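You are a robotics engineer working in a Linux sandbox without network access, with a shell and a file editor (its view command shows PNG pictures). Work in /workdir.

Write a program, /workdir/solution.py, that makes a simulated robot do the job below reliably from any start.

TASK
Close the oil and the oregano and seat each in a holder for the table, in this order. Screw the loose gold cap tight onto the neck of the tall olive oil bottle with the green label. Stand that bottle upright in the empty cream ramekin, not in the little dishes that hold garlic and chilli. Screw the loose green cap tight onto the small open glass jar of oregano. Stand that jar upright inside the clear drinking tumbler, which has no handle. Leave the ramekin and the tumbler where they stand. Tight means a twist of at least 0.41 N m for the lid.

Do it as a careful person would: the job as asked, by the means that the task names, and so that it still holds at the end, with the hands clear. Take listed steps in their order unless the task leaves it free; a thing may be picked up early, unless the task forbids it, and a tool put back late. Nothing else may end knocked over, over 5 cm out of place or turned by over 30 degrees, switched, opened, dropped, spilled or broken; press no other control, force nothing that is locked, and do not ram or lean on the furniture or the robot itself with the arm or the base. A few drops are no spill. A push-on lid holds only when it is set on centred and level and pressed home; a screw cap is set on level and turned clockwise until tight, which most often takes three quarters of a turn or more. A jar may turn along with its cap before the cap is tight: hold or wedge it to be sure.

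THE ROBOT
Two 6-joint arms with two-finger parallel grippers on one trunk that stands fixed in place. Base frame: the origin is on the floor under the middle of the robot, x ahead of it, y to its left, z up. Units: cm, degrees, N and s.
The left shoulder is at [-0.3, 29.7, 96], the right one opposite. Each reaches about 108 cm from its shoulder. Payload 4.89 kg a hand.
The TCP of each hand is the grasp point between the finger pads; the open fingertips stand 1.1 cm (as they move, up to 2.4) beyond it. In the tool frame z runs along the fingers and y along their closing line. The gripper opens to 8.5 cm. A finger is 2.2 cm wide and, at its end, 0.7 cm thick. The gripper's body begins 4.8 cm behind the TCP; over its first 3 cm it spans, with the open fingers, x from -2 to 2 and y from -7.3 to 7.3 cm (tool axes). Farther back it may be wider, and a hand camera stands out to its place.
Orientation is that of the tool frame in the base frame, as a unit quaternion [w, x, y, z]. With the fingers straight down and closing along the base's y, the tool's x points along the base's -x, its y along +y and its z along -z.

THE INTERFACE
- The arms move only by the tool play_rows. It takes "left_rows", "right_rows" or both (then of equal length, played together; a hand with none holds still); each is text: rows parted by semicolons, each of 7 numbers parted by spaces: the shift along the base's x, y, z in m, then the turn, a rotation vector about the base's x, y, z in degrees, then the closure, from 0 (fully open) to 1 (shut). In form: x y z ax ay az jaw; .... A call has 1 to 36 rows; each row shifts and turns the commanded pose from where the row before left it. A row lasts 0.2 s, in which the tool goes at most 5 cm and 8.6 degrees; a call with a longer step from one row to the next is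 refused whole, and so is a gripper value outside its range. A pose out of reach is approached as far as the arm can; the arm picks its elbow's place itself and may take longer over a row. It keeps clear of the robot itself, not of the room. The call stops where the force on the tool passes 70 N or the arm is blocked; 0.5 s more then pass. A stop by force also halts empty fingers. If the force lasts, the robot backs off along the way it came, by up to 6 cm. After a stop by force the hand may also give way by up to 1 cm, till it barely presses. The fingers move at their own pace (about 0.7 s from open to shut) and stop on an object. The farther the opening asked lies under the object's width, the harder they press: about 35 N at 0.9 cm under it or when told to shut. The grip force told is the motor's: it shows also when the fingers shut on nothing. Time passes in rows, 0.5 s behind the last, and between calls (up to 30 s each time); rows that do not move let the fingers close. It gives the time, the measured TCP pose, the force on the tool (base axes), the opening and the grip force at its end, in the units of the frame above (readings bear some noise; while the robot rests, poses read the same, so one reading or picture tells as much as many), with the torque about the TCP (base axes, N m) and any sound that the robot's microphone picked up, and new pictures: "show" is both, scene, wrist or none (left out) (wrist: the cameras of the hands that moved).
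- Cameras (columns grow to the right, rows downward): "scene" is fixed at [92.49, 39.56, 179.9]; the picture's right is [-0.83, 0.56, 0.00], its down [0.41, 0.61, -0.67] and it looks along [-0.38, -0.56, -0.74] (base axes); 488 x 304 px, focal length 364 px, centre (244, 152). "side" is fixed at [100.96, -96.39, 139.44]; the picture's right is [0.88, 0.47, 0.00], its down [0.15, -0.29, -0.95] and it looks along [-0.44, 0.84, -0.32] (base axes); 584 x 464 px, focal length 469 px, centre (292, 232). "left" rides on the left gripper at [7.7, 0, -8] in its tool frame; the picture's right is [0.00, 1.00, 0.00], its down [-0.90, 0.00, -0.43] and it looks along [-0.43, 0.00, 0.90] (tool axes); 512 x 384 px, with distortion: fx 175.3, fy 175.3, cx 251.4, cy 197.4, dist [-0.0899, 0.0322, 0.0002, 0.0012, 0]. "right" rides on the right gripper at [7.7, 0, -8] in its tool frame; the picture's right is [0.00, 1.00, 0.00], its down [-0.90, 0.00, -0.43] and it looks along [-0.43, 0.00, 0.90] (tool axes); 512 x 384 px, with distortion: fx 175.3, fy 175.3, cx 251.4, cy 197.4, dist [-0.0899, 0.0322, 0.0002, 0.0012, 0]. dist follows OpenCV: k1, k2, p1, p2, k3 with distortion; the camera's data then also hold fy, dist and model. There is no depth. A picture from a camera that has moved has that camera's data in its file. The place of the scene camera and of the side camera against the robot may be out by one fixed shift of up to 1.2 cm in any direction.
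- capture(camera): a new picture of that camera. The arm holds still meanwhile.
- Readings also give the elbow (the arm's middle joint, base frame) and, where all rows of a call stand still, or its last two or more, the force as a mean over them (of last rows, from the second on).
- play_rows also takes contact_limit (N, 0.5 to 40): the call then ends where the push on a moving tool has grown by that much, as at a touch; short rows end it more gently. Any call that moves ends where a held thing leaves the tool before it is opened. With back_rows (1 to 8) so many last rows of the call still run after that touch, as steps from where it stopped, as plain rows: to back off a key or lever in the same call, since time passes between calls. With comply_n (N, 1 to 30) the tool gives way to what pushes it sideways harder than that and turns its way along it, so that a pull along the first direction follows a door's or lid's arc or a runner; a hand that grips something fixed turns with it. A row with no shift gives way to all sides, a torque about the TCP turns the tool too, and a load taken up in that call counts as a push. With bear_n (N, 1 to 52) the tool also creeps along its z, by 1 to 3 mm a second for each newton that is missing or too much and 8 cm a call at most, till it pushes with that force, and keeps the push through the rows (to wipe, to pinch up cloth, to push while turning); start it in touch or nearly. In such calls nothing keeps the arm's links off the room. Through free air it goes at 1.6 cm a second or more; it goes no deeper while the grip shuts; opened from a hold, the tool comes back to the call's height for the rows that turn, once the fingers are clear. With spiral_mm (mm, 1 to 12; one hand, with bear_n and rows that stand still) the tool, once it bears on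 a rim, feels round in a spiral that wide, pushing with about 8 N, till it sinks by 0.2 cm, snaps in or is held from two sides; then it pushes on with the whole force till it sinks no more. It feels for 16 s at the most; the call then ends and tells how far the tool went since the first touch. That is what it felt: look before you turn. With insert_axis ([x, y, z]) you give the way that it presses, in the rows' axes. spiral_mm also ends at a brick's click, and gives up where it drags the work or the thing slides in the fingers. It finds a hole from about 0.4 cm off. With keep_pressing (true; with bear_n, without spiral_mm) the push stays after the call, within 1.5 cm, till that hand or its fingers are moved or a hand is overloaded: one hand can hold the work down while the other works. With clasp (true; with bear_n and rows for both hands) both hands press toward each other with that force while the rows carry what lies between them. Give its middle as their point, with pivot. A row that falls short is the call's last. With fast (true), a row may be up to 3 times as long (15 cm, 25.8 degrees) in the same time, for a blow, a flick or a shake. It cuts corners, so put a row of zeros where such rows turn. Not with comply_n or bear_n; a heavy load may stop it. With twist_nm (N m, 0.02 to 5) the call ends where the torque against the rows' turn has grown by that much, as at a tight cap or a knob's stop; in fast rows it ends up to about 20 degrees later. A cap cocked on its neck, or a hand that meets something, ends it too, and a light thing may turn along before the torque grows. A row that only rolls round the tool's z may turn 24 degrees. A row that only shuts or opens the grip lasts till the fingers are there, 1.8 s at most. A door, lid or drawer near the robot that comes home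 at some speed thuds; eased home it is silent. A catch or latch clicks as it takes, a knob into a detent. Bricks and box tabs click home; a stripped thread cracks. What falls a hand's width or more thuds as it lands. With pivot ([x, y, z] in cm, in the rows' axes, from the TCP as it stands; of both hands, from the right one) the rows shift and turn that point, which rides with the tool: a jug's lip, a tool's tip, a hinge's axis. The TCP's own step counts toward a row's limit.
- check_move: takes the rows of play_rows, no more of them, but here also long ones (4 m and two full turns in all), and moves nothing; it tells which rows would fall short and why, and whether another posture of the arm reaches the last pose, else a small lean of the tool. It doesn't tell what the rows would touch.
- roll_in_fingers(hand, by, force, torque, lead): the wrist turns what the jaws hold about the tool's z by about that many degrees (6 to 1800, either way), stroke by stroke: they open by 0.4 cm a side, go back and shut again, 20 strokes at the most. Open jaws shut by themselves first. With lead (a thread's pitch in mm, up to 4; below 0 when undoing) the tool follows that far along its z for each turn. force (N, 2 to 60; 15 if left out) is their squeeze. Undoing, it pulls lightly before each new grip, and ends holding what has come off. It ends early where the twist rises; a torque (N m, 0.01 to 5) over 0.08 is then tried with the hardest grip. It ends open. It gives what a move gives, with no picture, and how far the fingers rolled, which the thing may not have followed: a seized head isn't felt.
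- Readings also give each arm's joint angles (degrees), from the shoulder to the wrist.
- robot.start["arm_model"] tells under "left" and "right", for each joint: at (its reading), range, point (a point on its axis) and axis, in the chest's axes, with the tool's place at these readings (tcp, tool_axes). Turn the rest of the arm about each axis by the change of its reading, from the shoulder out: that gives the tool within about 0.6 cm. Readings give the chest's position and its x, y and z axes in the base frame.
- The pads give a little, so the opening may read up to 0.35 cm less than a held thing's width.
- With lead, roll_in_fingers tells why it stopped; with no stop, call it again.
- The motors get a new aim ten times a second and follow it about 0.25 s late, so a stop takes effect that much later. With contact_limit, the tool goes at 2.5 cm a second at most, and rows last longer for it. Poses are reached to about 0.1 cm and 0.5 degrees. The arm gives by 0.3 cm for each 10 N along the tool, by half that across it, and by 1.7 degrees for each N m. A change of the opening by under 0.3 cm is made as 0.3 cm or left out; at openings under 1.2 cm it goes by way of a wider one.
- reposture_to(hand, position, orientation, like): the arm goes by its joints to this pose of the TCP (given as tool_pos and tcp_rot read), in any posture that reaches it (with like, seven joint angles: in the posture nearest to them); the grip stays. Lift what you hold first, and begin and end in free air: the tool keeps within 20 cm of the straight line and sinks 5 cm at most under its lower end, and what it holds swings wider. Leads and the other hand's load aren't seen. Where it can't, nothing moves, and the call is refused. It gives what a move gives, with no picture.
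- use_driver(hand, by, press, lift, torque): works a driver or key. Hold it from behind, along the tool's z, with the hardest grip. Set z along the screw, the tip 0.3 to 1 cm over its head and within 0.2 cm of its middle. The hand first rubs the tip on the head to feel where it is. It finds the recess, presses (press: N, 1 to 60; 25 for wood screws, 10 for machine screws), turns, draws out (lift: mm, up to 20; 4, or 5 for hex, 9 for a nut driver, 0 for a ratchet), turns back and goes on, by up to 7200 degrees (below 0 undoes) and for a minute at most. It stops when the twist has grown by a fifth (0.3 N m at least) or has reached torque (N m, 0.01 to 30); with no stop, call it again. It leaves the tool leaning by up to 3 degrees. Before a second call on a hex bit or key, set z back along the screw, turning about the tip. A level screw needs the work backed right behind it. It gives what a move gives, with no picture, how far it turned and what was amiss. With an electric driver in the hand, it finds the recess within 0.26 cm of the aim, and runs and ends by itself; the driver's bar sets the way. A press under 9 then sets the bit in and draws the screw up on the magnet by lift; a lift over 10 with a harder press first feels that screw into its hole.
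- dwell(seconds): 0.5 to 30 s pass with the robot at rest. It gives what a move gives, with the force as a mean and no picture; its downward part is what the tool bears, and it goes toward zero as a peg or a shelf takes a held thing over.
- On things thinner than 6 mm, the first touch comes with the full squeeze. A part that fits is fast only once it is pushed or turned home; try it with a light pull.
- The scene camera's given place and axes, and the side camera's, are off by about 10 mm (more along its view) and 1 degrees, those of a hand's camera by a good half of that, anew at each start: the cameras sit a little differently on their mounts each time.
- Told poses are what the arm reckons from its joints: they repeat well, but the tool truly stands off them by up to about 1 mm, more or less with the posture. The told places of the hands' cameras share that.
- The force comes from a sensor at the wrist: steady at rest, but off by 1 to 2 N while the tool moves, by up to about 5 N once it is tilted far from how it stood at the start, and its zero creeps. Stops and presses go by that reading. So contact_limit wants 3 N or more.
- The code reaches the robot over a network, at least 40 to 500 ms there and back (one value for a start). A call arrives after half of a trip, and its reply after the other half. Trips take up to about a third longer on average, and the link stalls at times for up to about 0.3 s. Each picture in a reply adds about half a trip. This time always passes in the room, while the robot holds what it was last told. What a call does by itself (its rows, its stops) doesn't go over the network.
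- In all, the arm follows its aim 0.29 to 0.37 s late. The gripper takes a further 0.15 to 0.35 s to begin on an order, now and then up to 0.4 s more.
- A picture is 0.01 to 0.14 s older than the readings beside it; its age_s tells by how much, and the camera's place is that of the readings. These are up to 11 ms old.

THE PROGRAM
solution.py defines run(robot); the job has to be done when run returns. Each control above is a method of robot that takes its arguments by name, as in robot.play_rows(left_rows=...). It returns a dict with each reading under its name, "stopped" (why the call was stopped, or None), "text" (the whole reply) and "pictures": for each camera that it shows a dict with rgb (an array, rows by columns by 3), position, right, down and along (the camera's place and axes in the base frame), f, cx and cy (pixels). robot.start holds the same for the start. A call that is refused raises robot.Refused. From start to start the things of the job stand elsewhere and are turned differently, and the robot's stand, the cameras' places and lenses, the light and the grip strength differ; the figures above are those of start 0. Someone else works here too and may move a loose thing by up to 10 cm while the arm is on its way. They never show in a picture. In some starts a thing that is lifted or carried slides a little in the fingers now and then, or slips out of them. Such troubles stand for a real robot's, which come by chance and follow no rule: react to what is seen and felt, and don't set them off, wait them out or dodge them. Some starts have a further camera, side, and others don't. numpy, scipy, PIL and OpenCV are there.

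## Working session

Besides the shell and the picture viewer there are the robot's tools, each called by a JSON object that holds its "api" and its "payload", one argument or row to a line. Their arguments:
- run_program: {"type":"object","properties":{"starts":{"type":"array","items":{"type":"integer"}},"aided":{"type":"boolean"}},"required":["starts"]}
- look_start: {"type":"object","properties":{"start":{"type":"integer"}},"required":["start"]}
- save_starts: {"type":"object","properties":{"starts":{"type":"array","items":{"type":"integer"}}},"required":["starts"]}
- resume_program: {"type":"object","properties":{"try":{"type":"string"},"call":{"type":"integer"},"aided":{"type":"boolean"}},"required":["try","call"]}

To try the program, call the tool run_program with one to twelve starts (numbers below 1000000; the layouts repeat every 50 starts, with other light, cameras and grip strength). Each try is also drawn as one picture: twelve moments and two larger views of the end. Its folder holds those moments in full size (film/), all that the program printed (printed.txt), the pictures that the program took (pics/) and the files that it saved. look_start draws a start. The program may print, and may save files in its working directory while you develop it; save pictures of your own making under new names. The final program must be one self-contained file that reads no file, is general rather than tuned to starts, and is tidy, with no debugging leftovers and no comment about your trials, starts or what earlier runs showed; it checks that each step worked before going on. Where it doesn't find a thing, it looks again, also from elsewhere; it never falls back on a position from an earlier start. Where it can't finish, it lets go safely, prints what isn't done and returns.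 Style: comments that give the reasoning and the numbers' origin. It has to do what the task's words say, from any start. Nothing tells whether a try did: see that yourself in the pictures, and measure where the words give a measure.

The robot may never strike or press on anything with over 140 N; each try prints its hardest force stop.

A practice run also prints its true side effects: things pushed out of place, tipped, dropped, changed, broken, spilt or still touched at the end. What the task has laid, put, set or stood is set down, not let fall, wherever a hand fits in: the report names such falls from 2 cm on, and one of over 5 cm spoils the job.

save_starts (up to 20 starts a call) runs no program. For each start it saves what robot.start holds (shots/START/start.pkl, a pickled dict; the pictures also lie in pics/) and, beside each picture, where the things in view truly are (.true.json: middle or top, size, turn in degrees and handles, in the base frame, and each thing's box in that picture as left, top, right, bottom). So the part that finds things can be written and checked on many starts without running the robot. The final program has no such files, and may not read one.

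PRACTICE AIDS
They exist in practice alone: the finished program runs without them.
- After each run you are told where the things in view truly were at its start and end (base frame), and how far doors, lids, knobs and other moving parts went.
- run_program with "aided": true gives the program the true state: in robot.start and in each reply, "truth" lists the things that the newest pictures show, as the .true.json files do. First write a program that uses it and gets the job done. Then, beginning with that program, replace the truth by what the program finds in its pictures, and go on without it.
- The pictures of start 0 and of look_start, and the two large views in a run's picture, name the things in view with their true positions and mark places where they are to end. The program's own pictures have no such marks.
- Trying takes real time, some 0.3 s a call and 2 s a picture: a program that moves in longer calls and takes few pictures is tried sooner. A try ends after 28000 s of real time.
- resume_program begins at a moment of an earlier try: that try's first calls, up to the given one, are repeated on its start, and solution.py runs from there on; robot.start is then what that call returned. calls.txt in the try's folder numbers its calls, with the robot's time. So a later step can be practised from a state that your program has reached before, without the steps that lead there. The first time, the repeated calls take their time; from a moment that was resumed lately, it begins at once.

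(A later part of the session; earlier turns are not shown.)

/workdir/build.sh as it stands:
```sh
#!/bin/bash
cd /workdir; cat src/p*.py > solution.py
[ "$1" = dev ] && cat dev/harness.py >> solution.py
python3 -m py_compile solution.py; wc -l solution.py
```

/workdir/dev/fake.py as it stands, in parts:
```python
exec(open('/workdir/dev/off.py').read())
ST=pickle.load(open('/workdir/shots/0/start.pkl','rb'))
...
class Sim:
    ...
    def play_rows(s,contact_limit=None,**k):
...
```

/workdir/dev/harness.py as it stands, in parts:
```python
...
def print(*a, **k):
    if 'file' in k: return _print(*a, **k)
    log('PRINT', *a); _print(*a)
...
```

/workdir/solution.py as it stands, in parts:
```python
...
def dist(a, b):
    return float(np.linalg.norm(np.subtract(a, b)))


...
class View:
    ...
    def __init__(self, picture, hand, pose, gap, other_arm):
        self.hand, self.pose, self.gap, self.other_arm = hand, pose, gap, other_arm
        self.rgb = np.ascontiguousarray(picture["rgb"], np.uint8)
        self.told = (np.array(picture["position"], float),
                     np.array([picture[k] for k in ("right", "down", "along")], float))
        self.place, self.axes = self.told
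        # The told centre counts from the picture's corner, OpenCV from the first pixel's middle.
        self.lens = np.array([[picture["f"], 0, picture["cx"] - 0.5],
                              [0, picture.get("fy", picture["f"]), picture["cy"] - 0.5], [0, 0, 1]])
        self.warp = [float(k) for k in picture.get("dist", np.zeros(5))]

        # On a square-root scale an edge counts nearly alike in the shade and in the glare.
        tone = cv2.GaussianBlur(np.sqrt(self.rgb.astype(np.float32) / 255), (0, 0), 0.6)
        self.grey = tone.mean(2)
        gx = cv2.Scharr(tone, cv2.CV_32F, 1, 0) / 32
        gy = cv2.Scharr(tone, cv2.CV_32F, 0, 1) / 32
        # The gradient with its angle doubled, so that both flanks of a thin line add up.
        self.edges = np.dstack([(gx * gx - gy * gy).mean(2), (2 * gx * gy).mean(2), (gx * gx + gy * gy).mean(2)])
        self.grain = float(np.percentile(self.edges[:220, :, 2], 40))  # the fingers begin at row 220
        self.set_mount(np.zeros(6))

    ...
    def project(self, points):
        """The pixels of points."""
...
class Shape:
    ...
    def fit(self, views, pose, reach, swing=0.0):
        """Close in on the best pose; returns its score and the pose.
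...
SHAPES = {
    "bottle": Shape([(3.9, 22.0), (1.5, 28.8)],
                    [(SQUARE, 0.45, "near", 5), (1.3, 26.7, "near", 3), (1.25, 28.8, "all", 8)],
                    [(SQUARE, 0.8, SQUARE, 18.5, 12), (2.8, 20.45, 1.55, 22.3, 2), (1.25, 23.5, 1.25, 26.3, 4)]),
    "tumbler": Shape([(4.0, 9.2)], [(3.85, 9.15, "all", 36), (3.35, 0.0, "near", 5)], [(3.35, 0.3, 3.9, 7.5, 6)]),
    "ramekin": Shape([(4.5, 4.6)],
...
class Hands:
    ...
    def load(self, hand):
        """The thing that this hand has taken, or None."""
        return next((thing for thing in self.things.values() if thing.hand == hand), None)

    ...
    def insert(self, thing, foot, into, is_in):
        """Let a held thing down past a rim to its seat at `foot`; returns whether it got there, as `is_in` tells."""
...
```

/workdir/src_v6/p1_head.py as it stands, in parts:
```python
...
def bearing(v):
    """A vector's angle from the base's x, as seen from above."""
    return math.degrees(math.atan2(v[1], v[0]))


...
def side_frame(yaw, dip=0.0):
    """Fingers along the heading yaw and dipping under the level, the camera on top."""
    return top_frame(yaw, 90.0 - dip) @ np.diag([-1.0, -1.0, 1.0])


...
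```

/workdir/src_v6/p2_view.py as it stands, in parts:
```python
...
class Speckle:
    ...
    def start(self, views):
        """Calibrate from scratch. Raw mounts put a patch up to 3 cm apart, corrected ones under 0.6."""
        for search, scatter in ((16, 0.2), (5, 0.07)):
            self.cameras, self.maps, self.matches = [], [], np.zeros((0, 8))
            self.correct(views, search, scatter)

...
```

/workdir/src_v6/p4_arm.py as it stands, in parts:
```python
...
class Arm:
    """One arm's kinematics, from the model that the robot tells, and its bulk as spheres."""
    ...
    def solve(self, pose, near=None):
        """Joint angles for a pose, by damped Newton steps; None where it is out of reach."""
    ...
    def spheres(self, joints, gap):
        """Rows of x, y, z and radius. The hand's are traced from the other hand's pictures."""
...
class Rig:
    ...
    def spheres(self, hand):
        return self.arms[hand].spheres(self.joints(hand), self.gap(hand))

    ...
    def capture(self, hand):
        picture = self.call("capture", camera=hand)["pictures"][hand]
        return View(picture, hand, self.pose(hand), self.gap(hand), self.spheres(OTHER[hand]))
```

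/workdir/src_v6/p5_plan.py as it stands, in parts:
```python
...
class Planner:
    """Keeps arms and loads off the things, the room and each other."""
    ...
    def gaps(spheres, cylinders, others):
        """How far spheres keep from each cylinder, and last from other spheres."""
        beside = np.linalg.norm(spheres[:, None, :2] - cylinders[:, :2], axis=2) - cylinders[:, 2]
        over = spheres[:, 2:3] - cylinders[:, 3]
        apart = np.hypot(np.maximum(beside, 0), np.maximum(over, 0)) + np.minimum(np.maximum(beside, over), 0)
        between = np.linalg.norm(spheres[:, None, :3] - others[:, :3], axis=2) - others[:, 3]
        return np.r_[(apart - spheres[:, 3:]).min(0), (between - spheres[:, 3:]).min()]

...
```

```bash
cd /workdir && cat > /tmp/chk47.py <<'EOF'
import json, glob, sys, numpy as np, cv2
sys.path.insert(0,'/workdir')
import solution as S
d='/workdir/runs/041_start47/pics/'
A,B=np.array([83.0,-24.4,91.4]),np.array([87.6,-28.7,91.4])
tiles=[]
for f in sorted(glob.glob(d+'*.png')):
    hand=f.split('_')[-1][:-4]
    if hand not in('left','right'): continue
    j=json.load(open(f[:-4]+'.json'))
    j['rgb']=cv2.imread(f)[:,:,::-1]
    pl=np.array(j['position']); ax=np.array([j[k] for k in('right','down','along')])
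    class V(S.View):
        def _clear_of_robot(self): return np.ones(self.grey.shape,np.float32)
    v=V(j,hand,None,8,None)
    sa=S.SHAPES['tumbler'].fit([v],(A,np.eye(3)),1.2)[0]; sb=S.SHAPES['tumbler'].fit([v],(B,np.eye(3)),1.2)[0]
    r=S.dist(pl,(A+B)/2)
    print(f.split('/')[-1], 'dist %.0f  at first place %.2f  at last place %.2f'%(r,sa,sb))
    if r<52 and max(sa,sb)>0.25:
        im=cv2.imread(f); c=v.project((A+B)/2+[0,0,5]).astype(int)
        im=cv2.copyMakeBorder(im,200,200,200,200,cv2.BORDER_CONSTANT)
        h=int(175*13/r)
        x0,y0=c[0]+200-h,c[1]+200-h
        t=cv2.resize(im[y0:y0+2*h,x0:x0+2*h],(256,256),interpolation=cv2.INTER_CUBIC)
        for P,col in((A,(0,0,255)),(B,(255,0,0))):
            p=(v.project(P)+200-[x0,y0])*256/(2*h); cv2.drawMarker(t,tuple(int(a) for a in p),col,cv2.MARKER_CROSS,8,1)
        cv2.putText(t,f.split('/')[-1][:-4],(3,14),0,0.5,(255,255,255),1); tiles.append(t)
while len(tiles)%5: tiles.append(np.zeros_like(tiles[0]))
cv2.imwrite('/workdir/v/t47.png',np.vstack([np.hstack(tiles[i:i+5]) for i in range(0,len(tiles),5)]))
EOF
python3 /tmp/chk47.py; cat runs/041_start47/pics/235_right.json | head -c 600; echo; awk '{print $1,$2,$4}' runs/041_start47/calls.txt | grep capture | tr '\n' ';'
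```

```text
000_left.png dist 83  at first place 0.00  at last place 0.00
000_right.png dist 78  at first place 0.20  at last place 0.00
002_left.png dist 76  at first place 0.22  at last place 0.05
003_right.png dist 62  at first place 0.29  at last place 0.11
005_left.png dist 68  at first place 0.04  at last place 0.03
006_right.png dist 50  at first place 0.78  at last place 0.23
009_left.png dist 70  at first place 0.51  at last place 0.13
010_right.png dist 48  at first place 0.76  at last place 0.07
012_left.png dist 70  at first place 0.00  at last place 0.00
013_right.png dist 47  at first place 0.79  at last place 0.07
016_left.png dist 93  at first place 0.00  at last place 0.00
017_right.png dist 54  at first place 0.60  at last place 0.18
019_left.png dist 91  at first place 0.00  at last place 0.00
020_right.png dist 61  at first place 0.43  at last place 0.02
027_left.png dist 62  at first place 0.17  at last place 0.17
030_left.png dist 51  at first place 0.68  at last place 0.30
032_left.png dist 50  at first place 0.62  at last place 0.25
041_right.png dist 64  at first place 0.45  at last place 0.05
055_right.png dist 42  at first place 0.36  at last place 0.35
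058_right.png dist 30  at first place 0.00  at last place 0.00
060_right.png dist 34  at first place 0.00  at last place 0.00
071_left.png dist 36  at first place 0.69  at last place 0.38
074_left.png dist 40  at first place 0.75  at last place 0.27
076_left.png dist 37  at first place 0.60  at last place 0.25
109_right.png dist 64  at first place 0.07  at last place 0.19
118_left.png dist 73  at first place 0.26  at last place 0.12
120_left.png dist 50  at first place 0.00  at last place 0.00
124_left.png dist 63  at first place 0.40  at last place 0.19
126_left.png dist 47  at first place 0.00  at last place 0.00
128_left.png dist 58  at first place 0.62  at last place 0.07
134_right.png dist 64  at first place 0.14  at last place 0.20
143_left.png dist 71  at first place 0.26  at last place 0.13
146_left.png dist 53  at first place 0.00  at last place 0.00
149_right.png dist 34  at first place 0.46  at last place 0.33
151_right.png dist 33  at first place 0.45  at last place 0.10
154_right.png dist 33  at first place 0.33  at last place 0.20
156_right.png dist 26  at first place 0.47  at last place 0.34
159_right.png dist 27  at first place 0.43  at last place 0.32
168_left.png dist 44  at first place 0.34  at last place 0.23
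170_left.png dist 31  at first place 0.23  at last place 0.32
206_right.png dist 28  at first place 0.13  at last place 0.67
208_right.png dist 27  at first place 0.11  at last place 0.66
210_right.png dist 26  at first place 0.12  at last place 0.65
212_right.png dist 25  at first place 0.14  at last place 0.62
214_right.png dist 28  at first place 0.02  at last place 0.79
217_right.png dist 34  at first place 0.02  at last place 0.48
219_right.png dist 33  at first place 0.13  at last place 0.35
221_right.png dist 34  at first place 0.25  at last place 0.53
228_right.png dist 29  at first place 0.24  at last place 0.63
233_right.png dist 26  at first place 0.12  at last place 0.69
235_right.png dist 27  at first place 0.14  at last place 0.78
{"position": [78.51, -37.58, 115.58], "right": [-0.6947, 0.7192, -0.0076], "down": [0.5439, 0.5323, 0.6487], "along": [0.4706, 0.4464, -0.7611], "f": 175.3, "cx": 251.4, "cy": 197.4, "fy": 175.3, "dist": [-0.0899, 0.0322, 0.0002, 0.0012, 0], "model": "radial", "age_s": 0.036}
2 2.2 capture;3 2.3 capture;5 4.5 capture;6 4.6 capture;8 6.9 capture;9 7.0 capture;11 9.6 capture;12 9.7 capture;14 13.8 capture;15 13.9 capture;17 17.1 capture;18 17.2 capture;23 42.9 capture;25 46.0 capture;27 48.4 capture;34 60.8 capture;44 112.4 capture;46 115.7 capture;48 118.4 capture;57 172.6 capture;59 174.8 capture;61 176.9 capture;89 268.8 capture;97 315.6 capture;99 318.8 capture;102 324.0 capture;104 327.2 capture;106 330.2 capture;112 340.7 capture;120 359.8 capture;122 362.9 capture;125 369.2 capture;127 372.4 capture;130 377.3 capture;132 380.5 capture;134 383.1 capture;142 405.4 capture;144 407.6 capture;176 507.8 capture;178 511.0 capture;180 513.6 capture;182 516.9 capture;184 522.0 capture;187 527.6 capture;189 530.9 capture;191 534.2 capture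;197 547.6 capture;202 562.0 capture;204 565.2 capture;
```

View /workdir/v/t47.png

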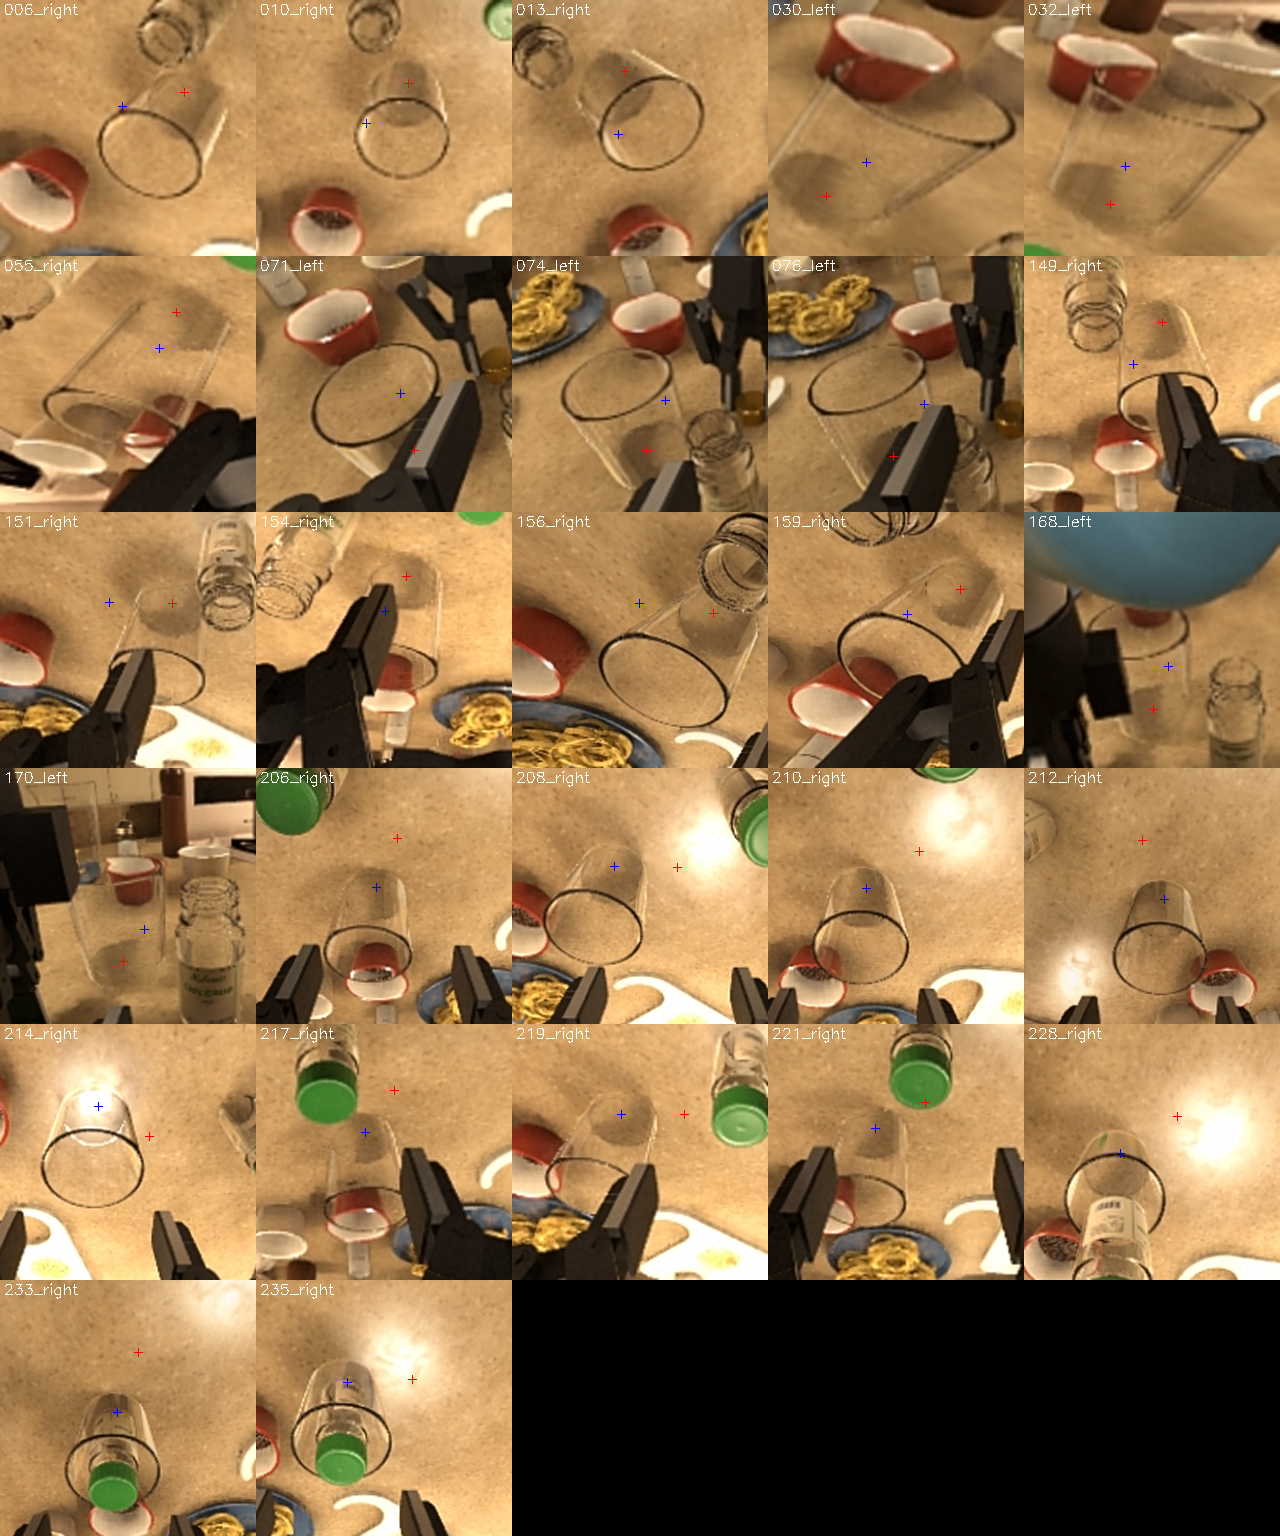

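```bash
cd /workdir && sed -n 143,178p runs/041_start47/calls.txt | tr '\n' ';'; echo; cp solution.py /workdir/final_solution_backup.py && md5sum solution.py runs/041_start47/solution.py && cat > solution.py <<'EOF'
def run(robot):
    s = robot.start
    for k in ("clock", "left_tool_pos", "right_tool_pos", "left_finger_gap", "right_finger_gap", "right_wrist_torque", "stopped", "fingers rolled"):
        print(k, s.get(k))
    r = robot.capture(camera="scene")
    print([(t.get("name"), t.get("middle")) for t in r.get("truth", [])])
    r = robot.capture(camera="right")
    print([(t.get("name"), t.get("middle")) for t in r.get("truth", [])])
    r = robot.capture(camera="left")
    print([(t.get("name"), t.get("middle")) for t in r.get("truth", [])])
EOF
```

```text
143 407.6 s play_rows;144 407.6 s capture;145 409.2 s play_rows;146 410.5 s play_rows;147 415.0 s play_rows;148 416.3 s play_rows;149 417.6 s play_rows;150 419.5 s play_rows;151 420.8 s play_rows;152 429.5 s play_rows;153 434.0 s play_rows;154 435.3 s play_rows;155 438.4 s play_rows;156 439.9 s play_rows;157 441.4 s play_rows;158 443.1 s play_rows;159 444.9 s play_rows;160 446.6 s play_rows;161 448.3 s play_rows;162 450.2 s play_rows;163 451.7 s play_rows;164 453.6 s play_rows;165 482.3 s roll_in_fingers;166 484.2 s play_rows;167 486.3 s play_rows;168 487.4 s play_rows;169 489.3 s play_rows;170 491.0 s play_rows;171 495.1 s play_rows;172 496.9 s play_rows;173 499.6 s play_rows;174 504.6 s play_rows;175 507.7 s play_rows;176 507.8 s capture;177 511.0 s play_rows;178 511.0 s capture;
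48dc0c19c321fd808ce9110829d3e6e0  solution.py
48dc0c19c321fd808ce9110829d3e6e0  runs/041_start47/solution.py
```

{"api": "resume_program", "payload": {
  "try": "041_start47",
  "call": 174,
  "aided": true
}}

```text
start 47: the program ran to its end; ended at 505 s after 3 calls; force stops 0; side effects: none; picture: runs/042_start47/film.png
truly, at the start (base frame, cm): olive oil bottle middle [71.3, 7.6, 105.8], turned -84.0 degrees; ramekin middle [86.1, 26.2, 93.7], turned -169.0 degrees; spice jar middle [73.1, -26.5, 96.4], turned -132.0 degrees; tumbler middle [83.0, -24.4, 96.0], turned 141.0 degrees
truly, at the end (base frame, cm): olive oil bottle middle [86.2, 26.1, 106.6], turned -91.0 degrees; ramekin middle [86.1, 26.2, 93.7], turned -169.0 degrees; spice jar middle [72.9, -26.5, 96.4], turned -159.0 degrees; tumbler middle [87.6, -28.7, 96.0], turned 138.0 degrees; lid middle [72.9, -26.5, 100.8], turned 80.0 degrees; lid middle [86.2, 26.1, 120.4], turned 76.0 degrees
truly, parts that move: top drawer slides from 0 (shut) to 575 (open) mm: 0 at the start, 0 to 0 on the way, 0 at the end; back left burner knob turns from 0 (shut) to 165 (open) degrees: 0 at the start, 0 to 0 on the way, 0 at the end; second drawer slides from 0 (shut) to 575 (open) mm: 0 at the start, 0 to 0 on the way, 0 at the end
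clock 504.6
left_tool_pos [52.09, 42.02, 132.05]
right_tool_pos [46.0, -36.02, 125.96]
left_finger_gap 6.75
right_finger_gap 6.36
right_wrist_torque [-0.1, 0.04, -0.01]
stopped None
fingers rolled None
[('olive oil bottle', None), ('ramekin', None), ('spice jar', None), ('tumbler', None), ('lid', None), ('lid', None)]
[('olive oil bottle', None), ('ramekin', None), ('spice jar', None), ('tumbler', None), ('lid', None), ('lid', None)]
[('olive oil bottle', None), ('ramekin', None), ('spice jar', None), ('tumbler', None), ('lid', None), ('lid', None)]
```

{"api": "resume_program", "payload": {
  "try": "041_start47",
  "call": 165
}}

```text
start 47: the program ran to its end; ended at 483 s after 3 calls; force stops 0; side effects: spice jar is still touched; picture: runs/043_start47/film.png
truly, at the start (base frame, cm): olive oil bottle middle [71.3, 7.6, 105.8], turned -84.0 degrees; ramekin middle [86.1, 26.2, 93.7], turned -169.0 degrees; spice jar middle [73.1, -26.5, 96.4], turned -132.0 degrees; tumbler middle [83.0, -24.4, 96.0], turned 141.0 degrees
truly, at the end (base frame, cm): olive oil bottle middle [86.2, 26.1, 106.6], turned -91.0 degrees; ramekin middle [86.1, 26.2, 93.7], turned -169.0 degrees; spice jar middle [73.0, -26.5, 96.4], turned -159.0 degrees; tumbler middle [87.6, -28.7, 96.0], turned 138.0 degrees; lid middle [73.0, -26.6, 100.9], turned 80.0 degrees; chilli dish middle [98.5, -33.0, 93.7], turned -90.0 degrees; top drawer middle [95.2, -27.9, 78.5], slid to 0.0 (shut 0.0, open 57.5); garlic dish middle [99.5, -45.0, 93.7], turned -90.0 degrees; fettuccine nest middle [110.3, -22.5, 93.7], turned 10.0 degrees; second drawer middle [95.2, -27.9, 63.9], slid to 0.0 (shut 0.0, open 57.5); salt shaker middle [112.0, -37.5, 95.8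], turned -90.0 degrees; blue plate middle [115.0, -22.5, 92.2], turned -90.0 degrees; back left burner knob middle [65.2, -66.5, 83.8], turned to 0.0 degrees (shut 0.0, open 165.0); garlic bulb middle [107.5, -52.5, 94.0], turned -10.0 degrees; chopping board middle [104.7, 1.0, 92.0], turned -87.0 degrees; fettuccine nest middle [117.3, -26.6, 93.7], turned -90.0 degrees
truly, parts that move: top drawer slides from 0 (shut) to 575 (open) mm: 0 at the start, 0 to 0 on the way, 0 at the end; back left burner knob turns from 0 (shut) to 165 (open) degrees: 0 at the start, 0 to 0 on the way, 0 at the end; second drawer slides from 0 (shut) to 575 (open) mm: 0 at the start, 0 to 0 on the way, 0 at the end
clock 482.3
left_tool_pos [72.75, -26.42, 97.71]
right_tool_pos [73.08, -26.69, 102.5]
left_finger_gap 4.25
right_finger_gap 5.76
right_wrist_torque [-0.03, 0.01, -0.01]
stopped the twist at the wrist rose to the torque asked for
fingers rolled 286.0
[]
[]
[]
```

{"api": "resume_program", "payload": {
  "try": "041_start47",
  "call": 151
}}

```text
start 47: the program ran to its end; ended at 421 s after 3 calls; force stops 0; side effects: spice jar is still touched; spice jar/cap is still touched; picture: runs/044_start47/film.png
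truly, at the start (base frame, cm): olive oil bottle middle [71.3, 7.6, 105.8], turned -84.0 degrees; ramekin middle [86.1, 26.2, 93.7], turned -169.0 degrees; spice jar middle [73.1, -26.5, 96.4], turned -132.0 degrees; tumbler middle [83.0, -24.4, 96.0], turned 141.0 degrees
truly, at the end (base frame, cm): olive oil bottle middle [86.2, 26.1, 106.6], turned -91.0 degrees; ramekin middle [86.1, 26.2, 93.7], turned -169.0 degrees; spice jar middle [73.0, -26.6, 96.4], turned -133.0 degrees; tumbler middle [87.6, -28.7, 96.0], turned 138.0 degrees; lid middle [76.3, -14.6, 93.2], turned 135.0 degrees; chilli dish middle [98.5, -33.0, 93.7], turned -90.0 degrees; top drawer middle [95.2, -27.9, 78.5], slid to 0.0 (shut 0.0, open 57.5); garlic dish middle [99.5, -45.0, 93.7], turned -90.0 degrees; chopping board middle [104.7, 1.0, 92.0], turned -87.0 degrees; fettuccine nest middle [110.3, -22.5, 93.7], turned 10.0 degrees; garlic bulb middle [109.5, 0.0, 95.2], turned -90.0 degrees; second drawer middle [95.2, -27.9, 63.9], slid to 0.0 (shut 0.0, open 57.5); lemon middle [106.0, 11.0, 95.4], turned -60.0 degrees; blue plate middle [115.0, -22.5, 92.2], turned -90.0 degrees; salt shaker middle [112.0, -37.5, 95.8], turned -90.0 degrees; fettuccine nest middle [117.3, -18.5, 93.7], turned -40.0 degrees
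truly, parts that move: top drawer slides from 0 (shut) to 575 (open) mm: 0 at the start, 0 to 0 on the way, 0 at the end; back left burner knob turns from 0 (shut) to 165 (open) degrees: 0 at the start, 0 to 0 on the way, 0 at the end; second drawer slides from 0 (shut) to 575 (open) mm: 0 at the start, 0 to 0 on the way, 0 at the end
clock 420.8
left_tool_pos [72.74, -26.45, 97.73]
right_tool_pos [76.3, -14.67, 94.92]
left_finger_gap 4.25
right_finger_gap 3.87
right_wrist_torque [-0.07, 0.09, -0.02]
stopped None
fingers rolled None
[]
[]
[]
```

{"api": "resume_program", "payload": {
  "try": "041_start47",
  "call": 146
}}

```text
start 47: the program ran to its end; ended at 411 s after 3 calls; force stops 0; side effects: spice jar/cap is still touched; picture: runs/045_start47/film.png
truly, at the start (base frame, cm): olive oil bottle middle [71.3, 7.6, 105.8], turned -84.0 degrees; ramekin middle [86.1, 26.2, 93.7], turned -169.0 degrees; spice jar middle [73.1, -26.5, 96.4], turned -132.0 degrees; tumbler middle [83.0, -24.4, 96.0], turned 141.0 degrees
truly, at the end (base frame, cm): olive oil bottle middle [86.2, 26.1, 106.6], turned -91.0 degrees; ramekin middle [86.1, 26.2, 93.7], turned -169.0 degrees; spice jar middle [73.1, -26.5, 96.4], turned -132.0 degrees; tumbler middle [83.0, -24.4, 96.0], turned 141.0 degrees; lid middle [76.3, -14.7, 92.3], turned 135.0 degrees; top drawer middle [95.2, -27.9, 78.5], slid to 0.0 (shut 0.0, open 57.5); chilli dish middle [98.5, -33.0, 93.7], turned -90.0 degrees; chopping board middle [104.7, 1.0, 92.0], turned -87.0 degrees; fettuccine nest middle [110.3, -22.5, 93.7], turned 10.0 degrees; garlic bulb middle [109.5, 0.0, 95.2], turned -90.0 degrees; second drawer middle [95.2, -27.9, 63.9], slid to 0.0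 (shut 0.0, open 57.5); garlic dish middle [99.5, -45.0, 93.7], turned -90.0 degrees; lemon middle [106.0, 11.0, 95.4], turned -60.0 degrees; blue plate middle [115.0, -22.5, 92.2], turned -90.0 degrees; fettuccine nest middle [117.3, -18.5, 93.7], turned -40.0 degrees; salt shaker middle [112.0, -37.5, 95.8], turned -90.0 degrees
truly, parts that move: top drawer slides from 0 (shut) to 575 (open) mm: 0 at the start, 0 to 0 on the way, 0 at the end; back left burner knob turns from 0 (shut) to 165 (open) degrees: 0 at the start, 0 to 0 on the way, 0 at the end; second drawer slides from 0 (shut) to 575 (open) mm: 0 at the start, 0 to 0 on the way, 0 at the end
clock 410.5
left_tool_pos [65.48, -21.15, 98.31]
right_tool_pos [76.27, -14.68, 94.0]
left_finger_gap 6.75
right_finger_gap 3.87
right_wrist_torque [-0.1, 0.09, 0.01]
stopped None
fingers rolled None
[]
[]
[]
```

{"api": "resume_program", "payload": {
  "try": "041_start47",
  "call": 147
}}

```text
start 47: the program ran to its end; ended at 415 s after 3 calls; force stops 0; side effects: spice jar/cap is still touched; picture: runs/046_start47/film.png
truly, at the start (base frame, cm): olive oil bottle middle [71.3, 7.6, 105.8], turned -84.0 degrees; ramekin middle [86.1, 26.2, 93.7], turned -169.0 degrees; spice jar middle [73.1, -26.5, 96.4], turned -132.0 degrees; tumbler middle [83.0, -24.4, 96.0], turned 141.0 degrees
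truly, at the end (base frame, cm): olive oil bottle middle [86.2, 26.1, 106.6], turned -91.0 degrees; ramekin middle [86.1, 26.2, 93.7], turned -169.0 degrees; spice jar middle [73.1, -26.5, 96.4], turned -132.0 degrees; tumbler middle [87.6, -28.7, 96.0], turned 138.0 degrees; lid middle [76.3, -14.7, 92.3], turned 135.0 degrees; chilli dish middle [98.5, -33.0, 93.7], turned -90.0 degrees; top drawer middle [95.2, -27.9, 78.5], slid to 0.0 (shut 0.0, open 57.5); garlic dish middle [99.5, -45.0, 93.7], turned -90.0 degrees; chopping board middle [104.7, 1.0, 92.0], turned -87.0 degrees; fettuccine nest middle [110.3, -22.5, 93.7], turned 10.0 degrees; garlic bulb middle [109.5, 0.0, 95.2], turned -90.0 degrees; second drawer middle [95.2, -27.9, 63.9], slid to 0.0 (shut 0.0, open 57.5); lemon middle [106.0, 11.0, 95.4], turned -60.0 degrees; blue plate middle [115.0, -22.5, 92.2], turned -90.0 degrees; salt shaker middle [112.0, -37.5, 95.8], turned -90.0 degrees; fettuccine nest middle [117.3, -18.5, 93.7], turned -40.0 degrees
truly, parts that move: top drawer slides from 0 (shut) to 575 (open) mm: 0 at the start, 0 to 0 on the way, 0 at the end; second drawer slides from 0 (shut) to 575 (open) mm: 0 at the start, 0 to 0 on the way, 0 at the end
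clock 415.0
left_tool_pos [72.88, -26.46, 97.81]
right_tool_pos [76.27, -14.68, 93.98]
left_finger_gap 6.75
right_finger_gap 3.87
right_wrist_torque [-0.11, 0.09, 0.01]
stopped None
fingers rolled None
[]
[]
[]
```

```bash
cd /workdir && ./build.sh && md5sum solution.py && python3 - <<'EOF'
import numpy as np, pickle, glob, solution as S
st=pickle.load(open(sorted(glob.glob('shots/*/start.pkl'))[0],'rb'))
arm=S.Arm(st,'left')
a,b=np.array([65.48,-21.15,98.31]),np.array([72.88,-26.46,97.81])
fr=S.side_frame(S.bearing(b-a),4)
for name,xy in(('first place',(83.0,-24.4)),('last place',(87.6,-28.7))):
    cyl=np.array([[*xy,4.0,100.6]])
    g=min(S.Planner.gaps(arm.spheres(arm.solve((a+(b-a)*t,fr)),6.75),cyl,np.array([[0,0,-500,1.]]))[0] for t in np.linspace(0,1,19))
    print('least gap, left arm to tumbler at its',name,round(g,1),'cm')
EOF
for s in 40 41 42 43 44 45 46 47 48 49; do echo -n "$s: "; grep roll_in runs/041_start$s/calls.txt | awk '{printf "%s ",$1}'; cat runs/041_start$s/printed.txt | tr '\n' ' '; echo; done; ls dev; grep -il "torque" dev/*.py
```

```text
1834 solution.py
48dc0c19c321fd808ce9110829d3e6e0  solution.py
least gap, left arm to tumbler at its first place 2.3 cm
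least gap, left arm to tumbler at its last place 7.8 cm
40: 81 165 Both are closed and stand in their holders. 
41: 80 170 Both are closed and stand in their holders. 
42: 81 172 Both are closed and stand in their holders. 
43: 87 173 Both are closed and stand in their holders. 
44: 87 171 Both are closed and stand in their holders. 
45: 87 177 Both are closed and stand in their holders. 
46: 87 178 Both are closed and stand in their holders. 
47: 82 165 Both are closed and stand in their holders. 
48: 78 163 Both are closed and stand in their holders. 
49: 83 188 Both are closed and stand in their holders. 
a1.py
a2.py
a3.py
a4.py
a5.py
ba.py
cal.py
cal1.py
cal2.py
cam.py
e1.py
e2.py
e3.py
e4.py
e5.py
e6.py
elev.py
exp1.py
exp10.py
exp11.py
exp12.py
exp2.py
exp3.py
exp4.py
exp5.py
exp6.py
exp7.py
exp8.py
exp9.py
exp_head.py
fake.py
fing.py
harness.py
lay.py
learn.py
lib0.py
off.py
sub.py
sum.sh
t1.py
t10.py
t11.py
t12.py
t13.py
t14.py
t15.py
t16.py
t16b.py
t17.py
t18.py
t2.py
t20.py
t21.py
t22.py
t23.py
t24.py
t25.py
t26.py
t27.py
t28.py
t29.py
t3.py
t4.py
t5.py
t6.py
t7.py
t8.py
t9.py
u1.py
u2.py
u3.py
u4.py
u5.py
u6.py
dev/e4.py
dev/exp1.py
dev/exp11.py
dev/exp2.py
dev/exp5.py
dev/exp6.py
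dev/fake.py
dev/harness.py
dev/lib0.py
```

```bash
cd /workdir && python3 -c "
import json,glob
f=sorted(glob.glob('shots/*/*/*scene*.true.json')+glob.glob('shots/*/*scene*.true.json'))[0]
d=json.load(open(f)); d=d if isinstance(d,list) else list(d.values())[0]; print(d[0])"; cat > dev/probe_tight.py <<'EOF'
import numpy as np
def run(robot):
    s = robot.start
    tool = np.array(s["right_tool_pos"])
    def rel():
        t = robot.capture(camera="right").get("truth", []) + robot.capture(camera="left").get("truth", [])
        pos = lambda o: np.array(next(v for k, v in o.items() if k in ("middle", "pos", "position", "at", "centre", "top") or "middle" in k))
        ang = lambda o: next(v for k, v in o.items() if "turn" in k or "yaw" in k)
        near = lambda names: min((o for o in t if o["name"] in names), key=lambda o: np.linalg.norm(pos(o)[:2] - tool[:2]))
        return (ang(near(["lid"])) - ang(near(["olive oil bottle", "spice jar"]))) % 360
    before = rel()
    rows = lambda az, jaw, n=3: ";".join([f"0 0 0 0 0 {az} {jaw}"] + [f"0 0 0 0 0 0 {jaw}"] * n)
    zero = robot.play_rows(right_rows=rows(0, 1, 6))["right_wrist_torque"][2]
    peak, n = 0, 0
    while peak < 0.45 and n < 16:
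        n += 1
        peak = abs(robot.play_rows(right_rows=rows(-0.6, 1))["right_wrist_torque"][2] - s["right_wrist_torque"][2])
    robot.play_rows(right_rows=rows(0.6 * n, 1))
    robot.play_rows(right_rows=rows(0, 0.3, 5))
    print(f"PROBE rolled {s.get('fingers rolled')} stop '{s['stopped']}' | loaded to {peak:.2f} N m in {0.6*n:.1f} deg | cap on vessel {before:.1f} -> {rel():.1f} deg")
EOF
cp dev/probe_tight.py solution.py
```

```text
Traceback (most recent call last):
  File "<string>", line 4, in <module>
    d=json.load(open(f)); d=d if isinstance(d,list) else list(d.values())[0]; print(d[0])
                                                                                    ~^^^
TypeError: 'float' object is not subscriptable
```

{"api": "resume_program", "payload": {
  "try": "041_start47",
  "call": 165,
  "aided": true
}}

```text
start 47: the program ran to its end; ended at 495 s after 11 calls; force stops 0; side effects: spice jar is still touched; picture: runs/047_start47/film.png
truly, at the start (base frame, cm): olive oil bottle middle [71.3, 7.6, 105.8], turned -84.0 degrees; ramekin middle [86.1, 26.2, 93.7], turned -169.0 degrees; spice jar middle [73.1, -26.5, 96.4], turned -132.0 degrees; tumbler middle [83.0, -24.4, 96.0], turned 141.0 degrees
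truly, at the end (base frame, cm): olive oil bottle middle [86.2, 26.1, 106.6], turned -91.0 degrees; ramekin middle [86.1, 26.2, 93.7], turned -169.0 degrees; spice jar middle [72.9, -26.5, 96.4], turned -159.0 degrees; tumbler middle [87.6, -28.7, 96.0], turned 138.0 degrees; lid middle [73.0, -26.6, 100.9], turned 80.0 degrees; chilli dish middle [98.5, -33.0, 93.7], turned -90.0 degrees; top drawer middle [95.2, -27.9, 78.5], slid to 0.0 (shut 0.0, open 57.5); garlic dish middle [99.5, -45.0, 93.7], turned -90.0 degrees; fettuccine nest middle [110.3, -22.5, 93.7], turned 10.0 degrees; second drawer middle [95.2, -27.9, 63.9], slid to 0.0 (shut 0.0, open 57.5); salt shaker middle [112.0, -37.5, 95.8], turned -90.0 degrees; blue plate middle [115.0, -22.5, 92.2], turned -90.0 degrees; back left burner knob middle [65.2, -66.5, 83.8], turned to 0.0 degrees (shut 0.0, open 165.0); garlic bulb middle [107.5, -52.5, 94.0], turned -10.0 degrees; chopping board middle [104.7, 1.0, 92.0], turned -87.0 degrees; fettuccine nest middle [117.3, -26.6, 93.7], turned -90.0 degrees
truly, parts that move: top drawer slides from 0 (shut) to 575 (open) mm: 0 at the start, 0 to 0 on the way, 0 at the end; second drawer slides from 0 (shut) to 575 (open) mm: 0 at the start, 0 to 0 on the way, 0 at the end; back left burner knob turns from 0 (shut) to 165 (open) degrees: 0 at the start, 0 to 0 on the way, 0 at the end
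PROBE rolled 286.0 stop 'the twist at the wrist rose to the torque asked for' | loaded to 0.54 N m in 2.4 deg | cap on vessel 239.0 -> 239.0 deg
```

{"api": "resume_program", "payload": {
  "try": "041_start47",
  "call": 82,
  "aided": true
}}

```text
start 47: the program ran to its end; ended at 273 s after 12 calls; force stops 0; side effects: oil bottle is still touched; picture: runs/048_start47/film.png
truly, at the start (base frame, cm): olive oil bottle middle [71.3, 7.6, 105.8], turned -84.0 degrees; ramekin middle [86.1, 26.2, 93.7], turned -169.0 degrees; spice jar middle [73.1, -26.5, 96.4], turned -132.0 degrees; tumbler middle [83.0, -24.4, 96.0], turned 141.0 degrees
truly, at the end (base frame, cm): olive oil bottle middle [70.9, -34.0, 105.8], turned -129.0 degrees; ramekin middle [86.1, 26.2, 93.7], turned -169.0 degrees; spice jar middle [73.1, -26.5, 96.4], turned -132.0 degrees; tumbler middle [83.0, -24.4, 96.0], turned 141.0 degrees; lid middle [70.9, -34.0, 119.6], turned 37.0 degrees; lid middle [75.0, -15.0, 92.3], turned -90.0 degrees; chilli dish middle [98.5, -33.0, 93.7], turned -90.0 degrees; garlic dish middle [99.5, -45.0, 93.7], turned -90.0 degrees; top drawer middle [95.2, -27.9, 78.5], slid to 0.0 (shut 0.0, open 57.5); back left burner knob middle [65.2, -66.5, 83.8], turned to 0.0 degrees (shut 0.0, open 165.0); salt shaker middle [112.0, -37.5, 95.8], turned -90.0 degrees; fettuccine nest middle [110.3, -22.5, 93.7], turned 10.0 degrees; garlic bulb middle [107.5, -52.5, 94.0], turned -10.0 degrees
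truly, parts that move: top drawer slides from 0 (shut) to 575 (open) mm: 0 at the start, 0 to 0 on the way, 0 at the end; back left burner knob turns from 0 (shut) to 165 (open) degrees: 0 at the start, 0 to 0 on the way, 0 at the end; second drawer slides from 0 (shut) to 575 (open) mm: 0 at the start, 0 to 0 on the way, 0 at the end
PROBE rolled 275.0 stop 'the twist at the wrist rose to the torque asked for' | loaded to 0.55 N m in 3.0 deg | cap on vessel 166.0 -> 166.0 deg
```

{"api": "resume_program", "payload": {
  "try": "041_start40",
  "call": 81,
  "aided": true
}}

```text
start 40: the program ran to its end; ended at 274 s after 11 calls; force stops 0; side effects: oil bottle is still touched; picture: runs/049_start40/film.png
truly, at the start (base frame, cm): olive oil bottle middle [70.1, 19.0, 105.8], turned -168.0 degrees; ramekin middle [72.7, 36.5, 93.7], turned 74.0 degrees; spice jar middle [68.8, -14.3, 96.4], turned -35.0 degrees; tumbler middle [85.1, -31.0, 96.0], turned -70.0 degrees
truly, at the end (base frame, cm): olive oil bottle middle [75.2, -21.8, 105.8], turned 163.0 degrees; ramekin middle [72.7, 36.5, 93.7], turned 74.0 degrees; spice jar middle [68.8, -14.3, 96.4], turned -35.0 degrees; tumbler middle [85.1, -31.0, 96.0], turned -70.0 degrees; lid middle [75.2, -21.8, 119.6], turned 12.0 degrees; lid middle [75.0, -10.0, 92.3], turned -90.0 degrees; chilli dish middle [98.5, -28.0, 93.7], turned -90.0 degrees; garlic dish middle [99.5, -40.0, 93.7], turned -90.0 degrees; fettuccine nest middle [110.3, -17.5, 93.7], turned 10.0 degrees; salt shaker middle [112.0, -32.5, 95.8], turned -90.0 degrees; blue plate middle [115.0, -17.5, 92.2], turned -90.0 degrees; garlic bulb middle [107.5, -47.5, 94.0], turned -10.0 degrees; fettuccine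 nest middle [117.3, -21.6, 93.7], turned -90.0 degrees; fettuccine nest middle [117.3, -13.5, 93.7], turned -40.0 degrees
truly, parts that move: back left burner knob turns from 0 (shut) to 165 (open) degrees: 0 at the start, 0 to 0 on the way, 0 at the end; top drawer slides from 0 (shut) to 575 (open) mm: 0 at the start, 0 to 0 on the way, 0 at the end; second drawer slides from 0 (shut) to 575 (open) mm: 0 at the start, 0 to 0 on the way, 0 at the end; front left burner knob turns from 0 (shut) to 165 (open) degrees: 0 at the start, 0 to 0 on the way, 0 at the end
PROBE rolled 270.0 stop 'the twist at the wrist rose to the torque asked for' | loaded to 0.51 N m in 2.4 deg | cap on vessel 209.0 -> 209.0 deg
```

{"api": "resume_program", "payload": {
  "try": "041_start40",
  "call": 165,
  "aided": true
}}

```text
start 40: the program ran to its end; ended at 507 s after 11 calls; force stops 0; side effects: spice jar is still touched; picture: runs/050_start40/film.png
truly, at the start (base frame, cm): olive oil bottle middle [70.1, 19.0, 105.8], turned -168.0 degrees; ramekin middle [72.7, 36.5, 93.7], turned 74.0 degrees; spice jar middle [68.8, -14.3, 96.4], turned -35.0 degrees; tumbler middle [85.1, -31.0, 96.0], turned -70.0 degrees
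truly, at the end (base frame, cm): olive oil bottle middle [72.8, 36.4, 106.6], turned -178.0 degrees; ramekin middle [72.8, 36.4, 93.7], turned 74.0 degrees; spice jar middle [68.7, -14.3, 96.4], turned -47.0 degrees; tumbler middle [85.1, -31.0, 96.0], turned -70.0 degrees; lid middle [68.7, -14.3, 100.9], turned -102.0 degrees; chilli dish middle [98.5, -28.0, 93.7], turned -90.0 degrees; garlic dish middle [99.5, -40.0, 93.7], turned -90.0 degrees; fettuccine nest middle [110.3, -17.5, 93.7], turned 10.0 degrees; chopping board middle [104.7, 6.0, 92.0], turned -87.0 degrees; second drawer middle [95.2, -22.9, 63.9], slid to 0.0 (shut 0.0, open 57.5)
truly, parts that move: second drawer slides from 0 (shut) to 575 (open) mm: 0 at the start, 0 to 0 on the way, 0 at the end
PROBE rolled 240.0 stop 'the twist at the wrist rose to the torque asked for' | loaded to 0.49 N m in 2.4 deg | cap on vessel 305.0 -> 305.0 deg
```

{"api": "resume_program", "payload": {
  "try": "041_start41",
  "call": 80,
  "aided": true
}}

```text
start 41: the program ran to its end; ended at 228 s after 11 calls; force stops 0; side effects: oil bottle is still touched; picture: runs/051_start41/film.png
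truly, at the start (base frame, cm): olive oil bottle middle [73.3, -11.8, 105.8], turned -180.0 degrees; ramekin middle [63.1, 24.7, 93.7], turned 137.0 degrees; spice jar middle [71.7, -2.7, 96.4], turned 57.0 degrees; tumbler middle [65.8, -32.0, 96.0], turned 103.0 degrees
truly, at the end (base frame, cm): olive oil bottle middle [72.1, -14.8, 105.8], turned 150.0 degrees; ramekin middle [63.1, 24.7, 93.7], turned 137.0 degrees; spice jar middle [71.7, -2.7, 96.4], turned 57.0 degrees; tumbler middle [65.8, -32.0, 96.0], turned 103.0 degrees; lid middle [72.1, -14.8, 119.6], turned -56.0 degrees; lid middle [65.0, -5.0, 92.3], turned -90.0 degrees; chilli dish middle [88.5, -23.0, 93.7], turned -90.0 degrees; garlic dish middle [89.5, -35.0, 93.7], turned -90.0 degrees; fettuccine nest middle [100.3, -12.5, 93.7], turned 10.0 degrees; top drawer middle [85.2, -17.9, 78.5], slid to 0.0 (shut 0.0, open 57.5); salt shaker middle [102.0, -27.5, 95.8], turned -90.0 degrees; blue plate middle [105.0, -12.5, 92.2], turned -90.0 degrees; fettuccine nest middle [107.3, -16.6, 93.7], turned -90.0 degrees; fettuccine nest middle [107.3, -8.5, 93.7], turned -40.0 degrees; garlic bulb middle [99.5, 10.0, 95.2], turned -90.0 degrees; chopping board middle [94.7, 11.0, 92.0], turned -87.0 degrees
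truly, parts that move: back left burner knob turns from 0 (shut) to 165 (open) degrees: 0 at the start, 0 to 0 on the way, 0 at the end; top drawer slides from 0 (shut) to 575 (open) mm: 0 at the start, 0 to 0 on the way, 0 at the end; second drawer slides from 0 (shut) to 575 (open) mm: 0 at the start, 0 to 0 on the way, 0 at the end
PROBE rolled 252.0 stop 'the twist at the wrist rose to the torque asked for' | loaded to 0.48 N m in 2.4 deg | cap on vessel 154.0 -> 154.0 deg
```

{"api": "resume_program", "payload": {
  "try": "041_start41",
  "call": 170,
  "aided": true
}}

```text
start 41: the program ran to its end; ended at 468 s after 11 calls; force stops 0; side effects: spice jar is still touched; picture: runs/052_start41/film.png
truly, at the start (base frame, cm): olive oil bottle middle [73.3, -11.8, 105.8], turned -180.0 degrees; ramekin middle [63.1, 24.7, 93.7], turned 137.0 degrees; spice jar middle [71.7, -2.7, 96.4], turned 57.0 degrees; tumbler middle [65.8, -32.0, 96.0], turned 103.0 degrees
truly, at the end (base frame, cm): olive oil bottle middle [63.1, 24.7, 106.6], turned 171.0 degrees; ramekin middle [63.1, 24.7, 93.7], turned 137.0 degrees; spice jar middle [71.5, -3.0, 96.4], turned 29.0 degrees; tumbler middle [65.8, -32.0, 96.0], turned 103.0 degrees; lid middle [71.5, -3.0, 100.9], turned 90.0 degrees; chilli dish middle [88.5, -23.0, 93.7], turned -90.0 degrees; top drawer middle [85.2, -17.9, 78.5], slid to 0.0 (shut 0.0, open 57.5); chopping board middle [94.7, 11.0, 92.0], turned -87.0 degrees; fettuccine nest middle [100.3, -12.5, 93.7], turned 10.0 degrees; garlic bulb middle [99.5, 10.0, 95.2], turned -90.0 degrees; lid middle [63.1, 24.7, 120.4], turned -36.0 degrees; lemon middle [96.0, 21.0, 95.4], turned -60.0 degrees; blue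 plate middle [105.0, -12.5, 92.2], turned -90.0 degrees; fettuccine nest middle [107.3, -8.5, 93.7], turned -40.0 degrees; garlic dish middle [89.5, -35.0, 93.7], turned -90.0 degrees; fettuccine nest middle [107.3, -16.6, 93.7], turned -90.0 degrees
truly, parts that move: top drawer slides from 0 (shut) to 575 (open) mm: 0 at the start, 0 to 0 on the way, 0 at the end; second drawer slides from 0 (shut) to 575 (open) mm: 0 at the start, 0 to 0 on the way, 0 at the end
PROBE rolled 292.0 stop 'the twist at the wrist rose to the torque asked for' | loaded to 0.62 N m in 2.4 deg | cap on vessel 61.0 -> 61.0 deg
```

{"api": "resume_program", "payload": {
  "try": "041_start42",
  "call": 81,
  "aided": true
}}

```text
start 42: the program ran to its end; ended at 266 s after 11 calls; force stops 0; side effects: oil bottle is still touched; picture: runs/053_start42/film.png
truly, at the start (base frame, cm): olive oil bottle middle [77.4, 9.3, 105.8], turned 51.0 degrees; ramekin middle [80.5, 23.4, 93.7], turned 37.0 degrees; spice jar middle [77.1, -4.5, 96.4], turned -144.0 degrees; tumbler middle [69.3, -20.9, 96.0], turned -48.0 degrees
truly, at the end (base frame, cm): olive oil bottle middle [74.0, -32.8, 105.8], turned 56.0 degrees; ramekin middle [80.5, 23.4, 93.7], turned 37.0 degrees; spice jar middle [77.1, -4.5, 96.4], turned -144.0 degrees; tumbler middle [69.3, -20.9, 96.0], turned -48.0 degrees; lid middle [74.1, -32.8, 119.6], turned -13.0 degrees; chilli dish middle [93.5, -28.0, 93.7], turned -90.0 degrees; garlic dish middle [94.5, -40.0, 93.7], turned -90.0 degrees; lid middle [70.0, -10.0, 92.3], turned -90.0 degrees; top drawer middle [90.2, -22.9, 78.5], slid to 0.0 (shut 0.0, open 57.5); garlic bulb middle [102.5, -47.5, 94.0], turned -10.0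 degrees; salt shaker middle [107.0, -32.5, 95.8], turned -90.0 degrees; fettuccine nest middle [105.3, -17.5, 93.7], turned 10.0 degrees; back left burner knob middle [60.2, -61.5, 83.8], turned to 0.0 degrees (shut 0.0, open 165.0); burner grate middle [77.2, -70.0, 92.2], turned -90.0 degrees; pepper mill middle [112.0, -45.0, 100.4], turned -90.0 degrees; frying pan middle [72.9, -79.2, 97.8], turned -118.0 degrees
truly, parts that move: back left burner knob turns from 0 (shut) to 165 (open) degrees: 0 at the start, 0 to 0 on the way, 0 at the end; top drawer slides from 0 (shut) to 575 (open) mm: 0 at the start, 0 to 0 on the way, 0 at the end; front left burner knob turns from 0 (shut) to 165 (open) degrees: 0 at the start, 0 to 0 on the way, 0 at the end; second drawer slides from 0 (shut) to 575 (open) mm: 0 at the start, 0 to 0 on the way, 0 at the end
PROBE rolled 267.0 stop 'the twist at the wrist rose to the torque asked for' | loaded to 0.50 N m in 2.4 deg | cap on vessel 291.0 -> 291.0 deg
```

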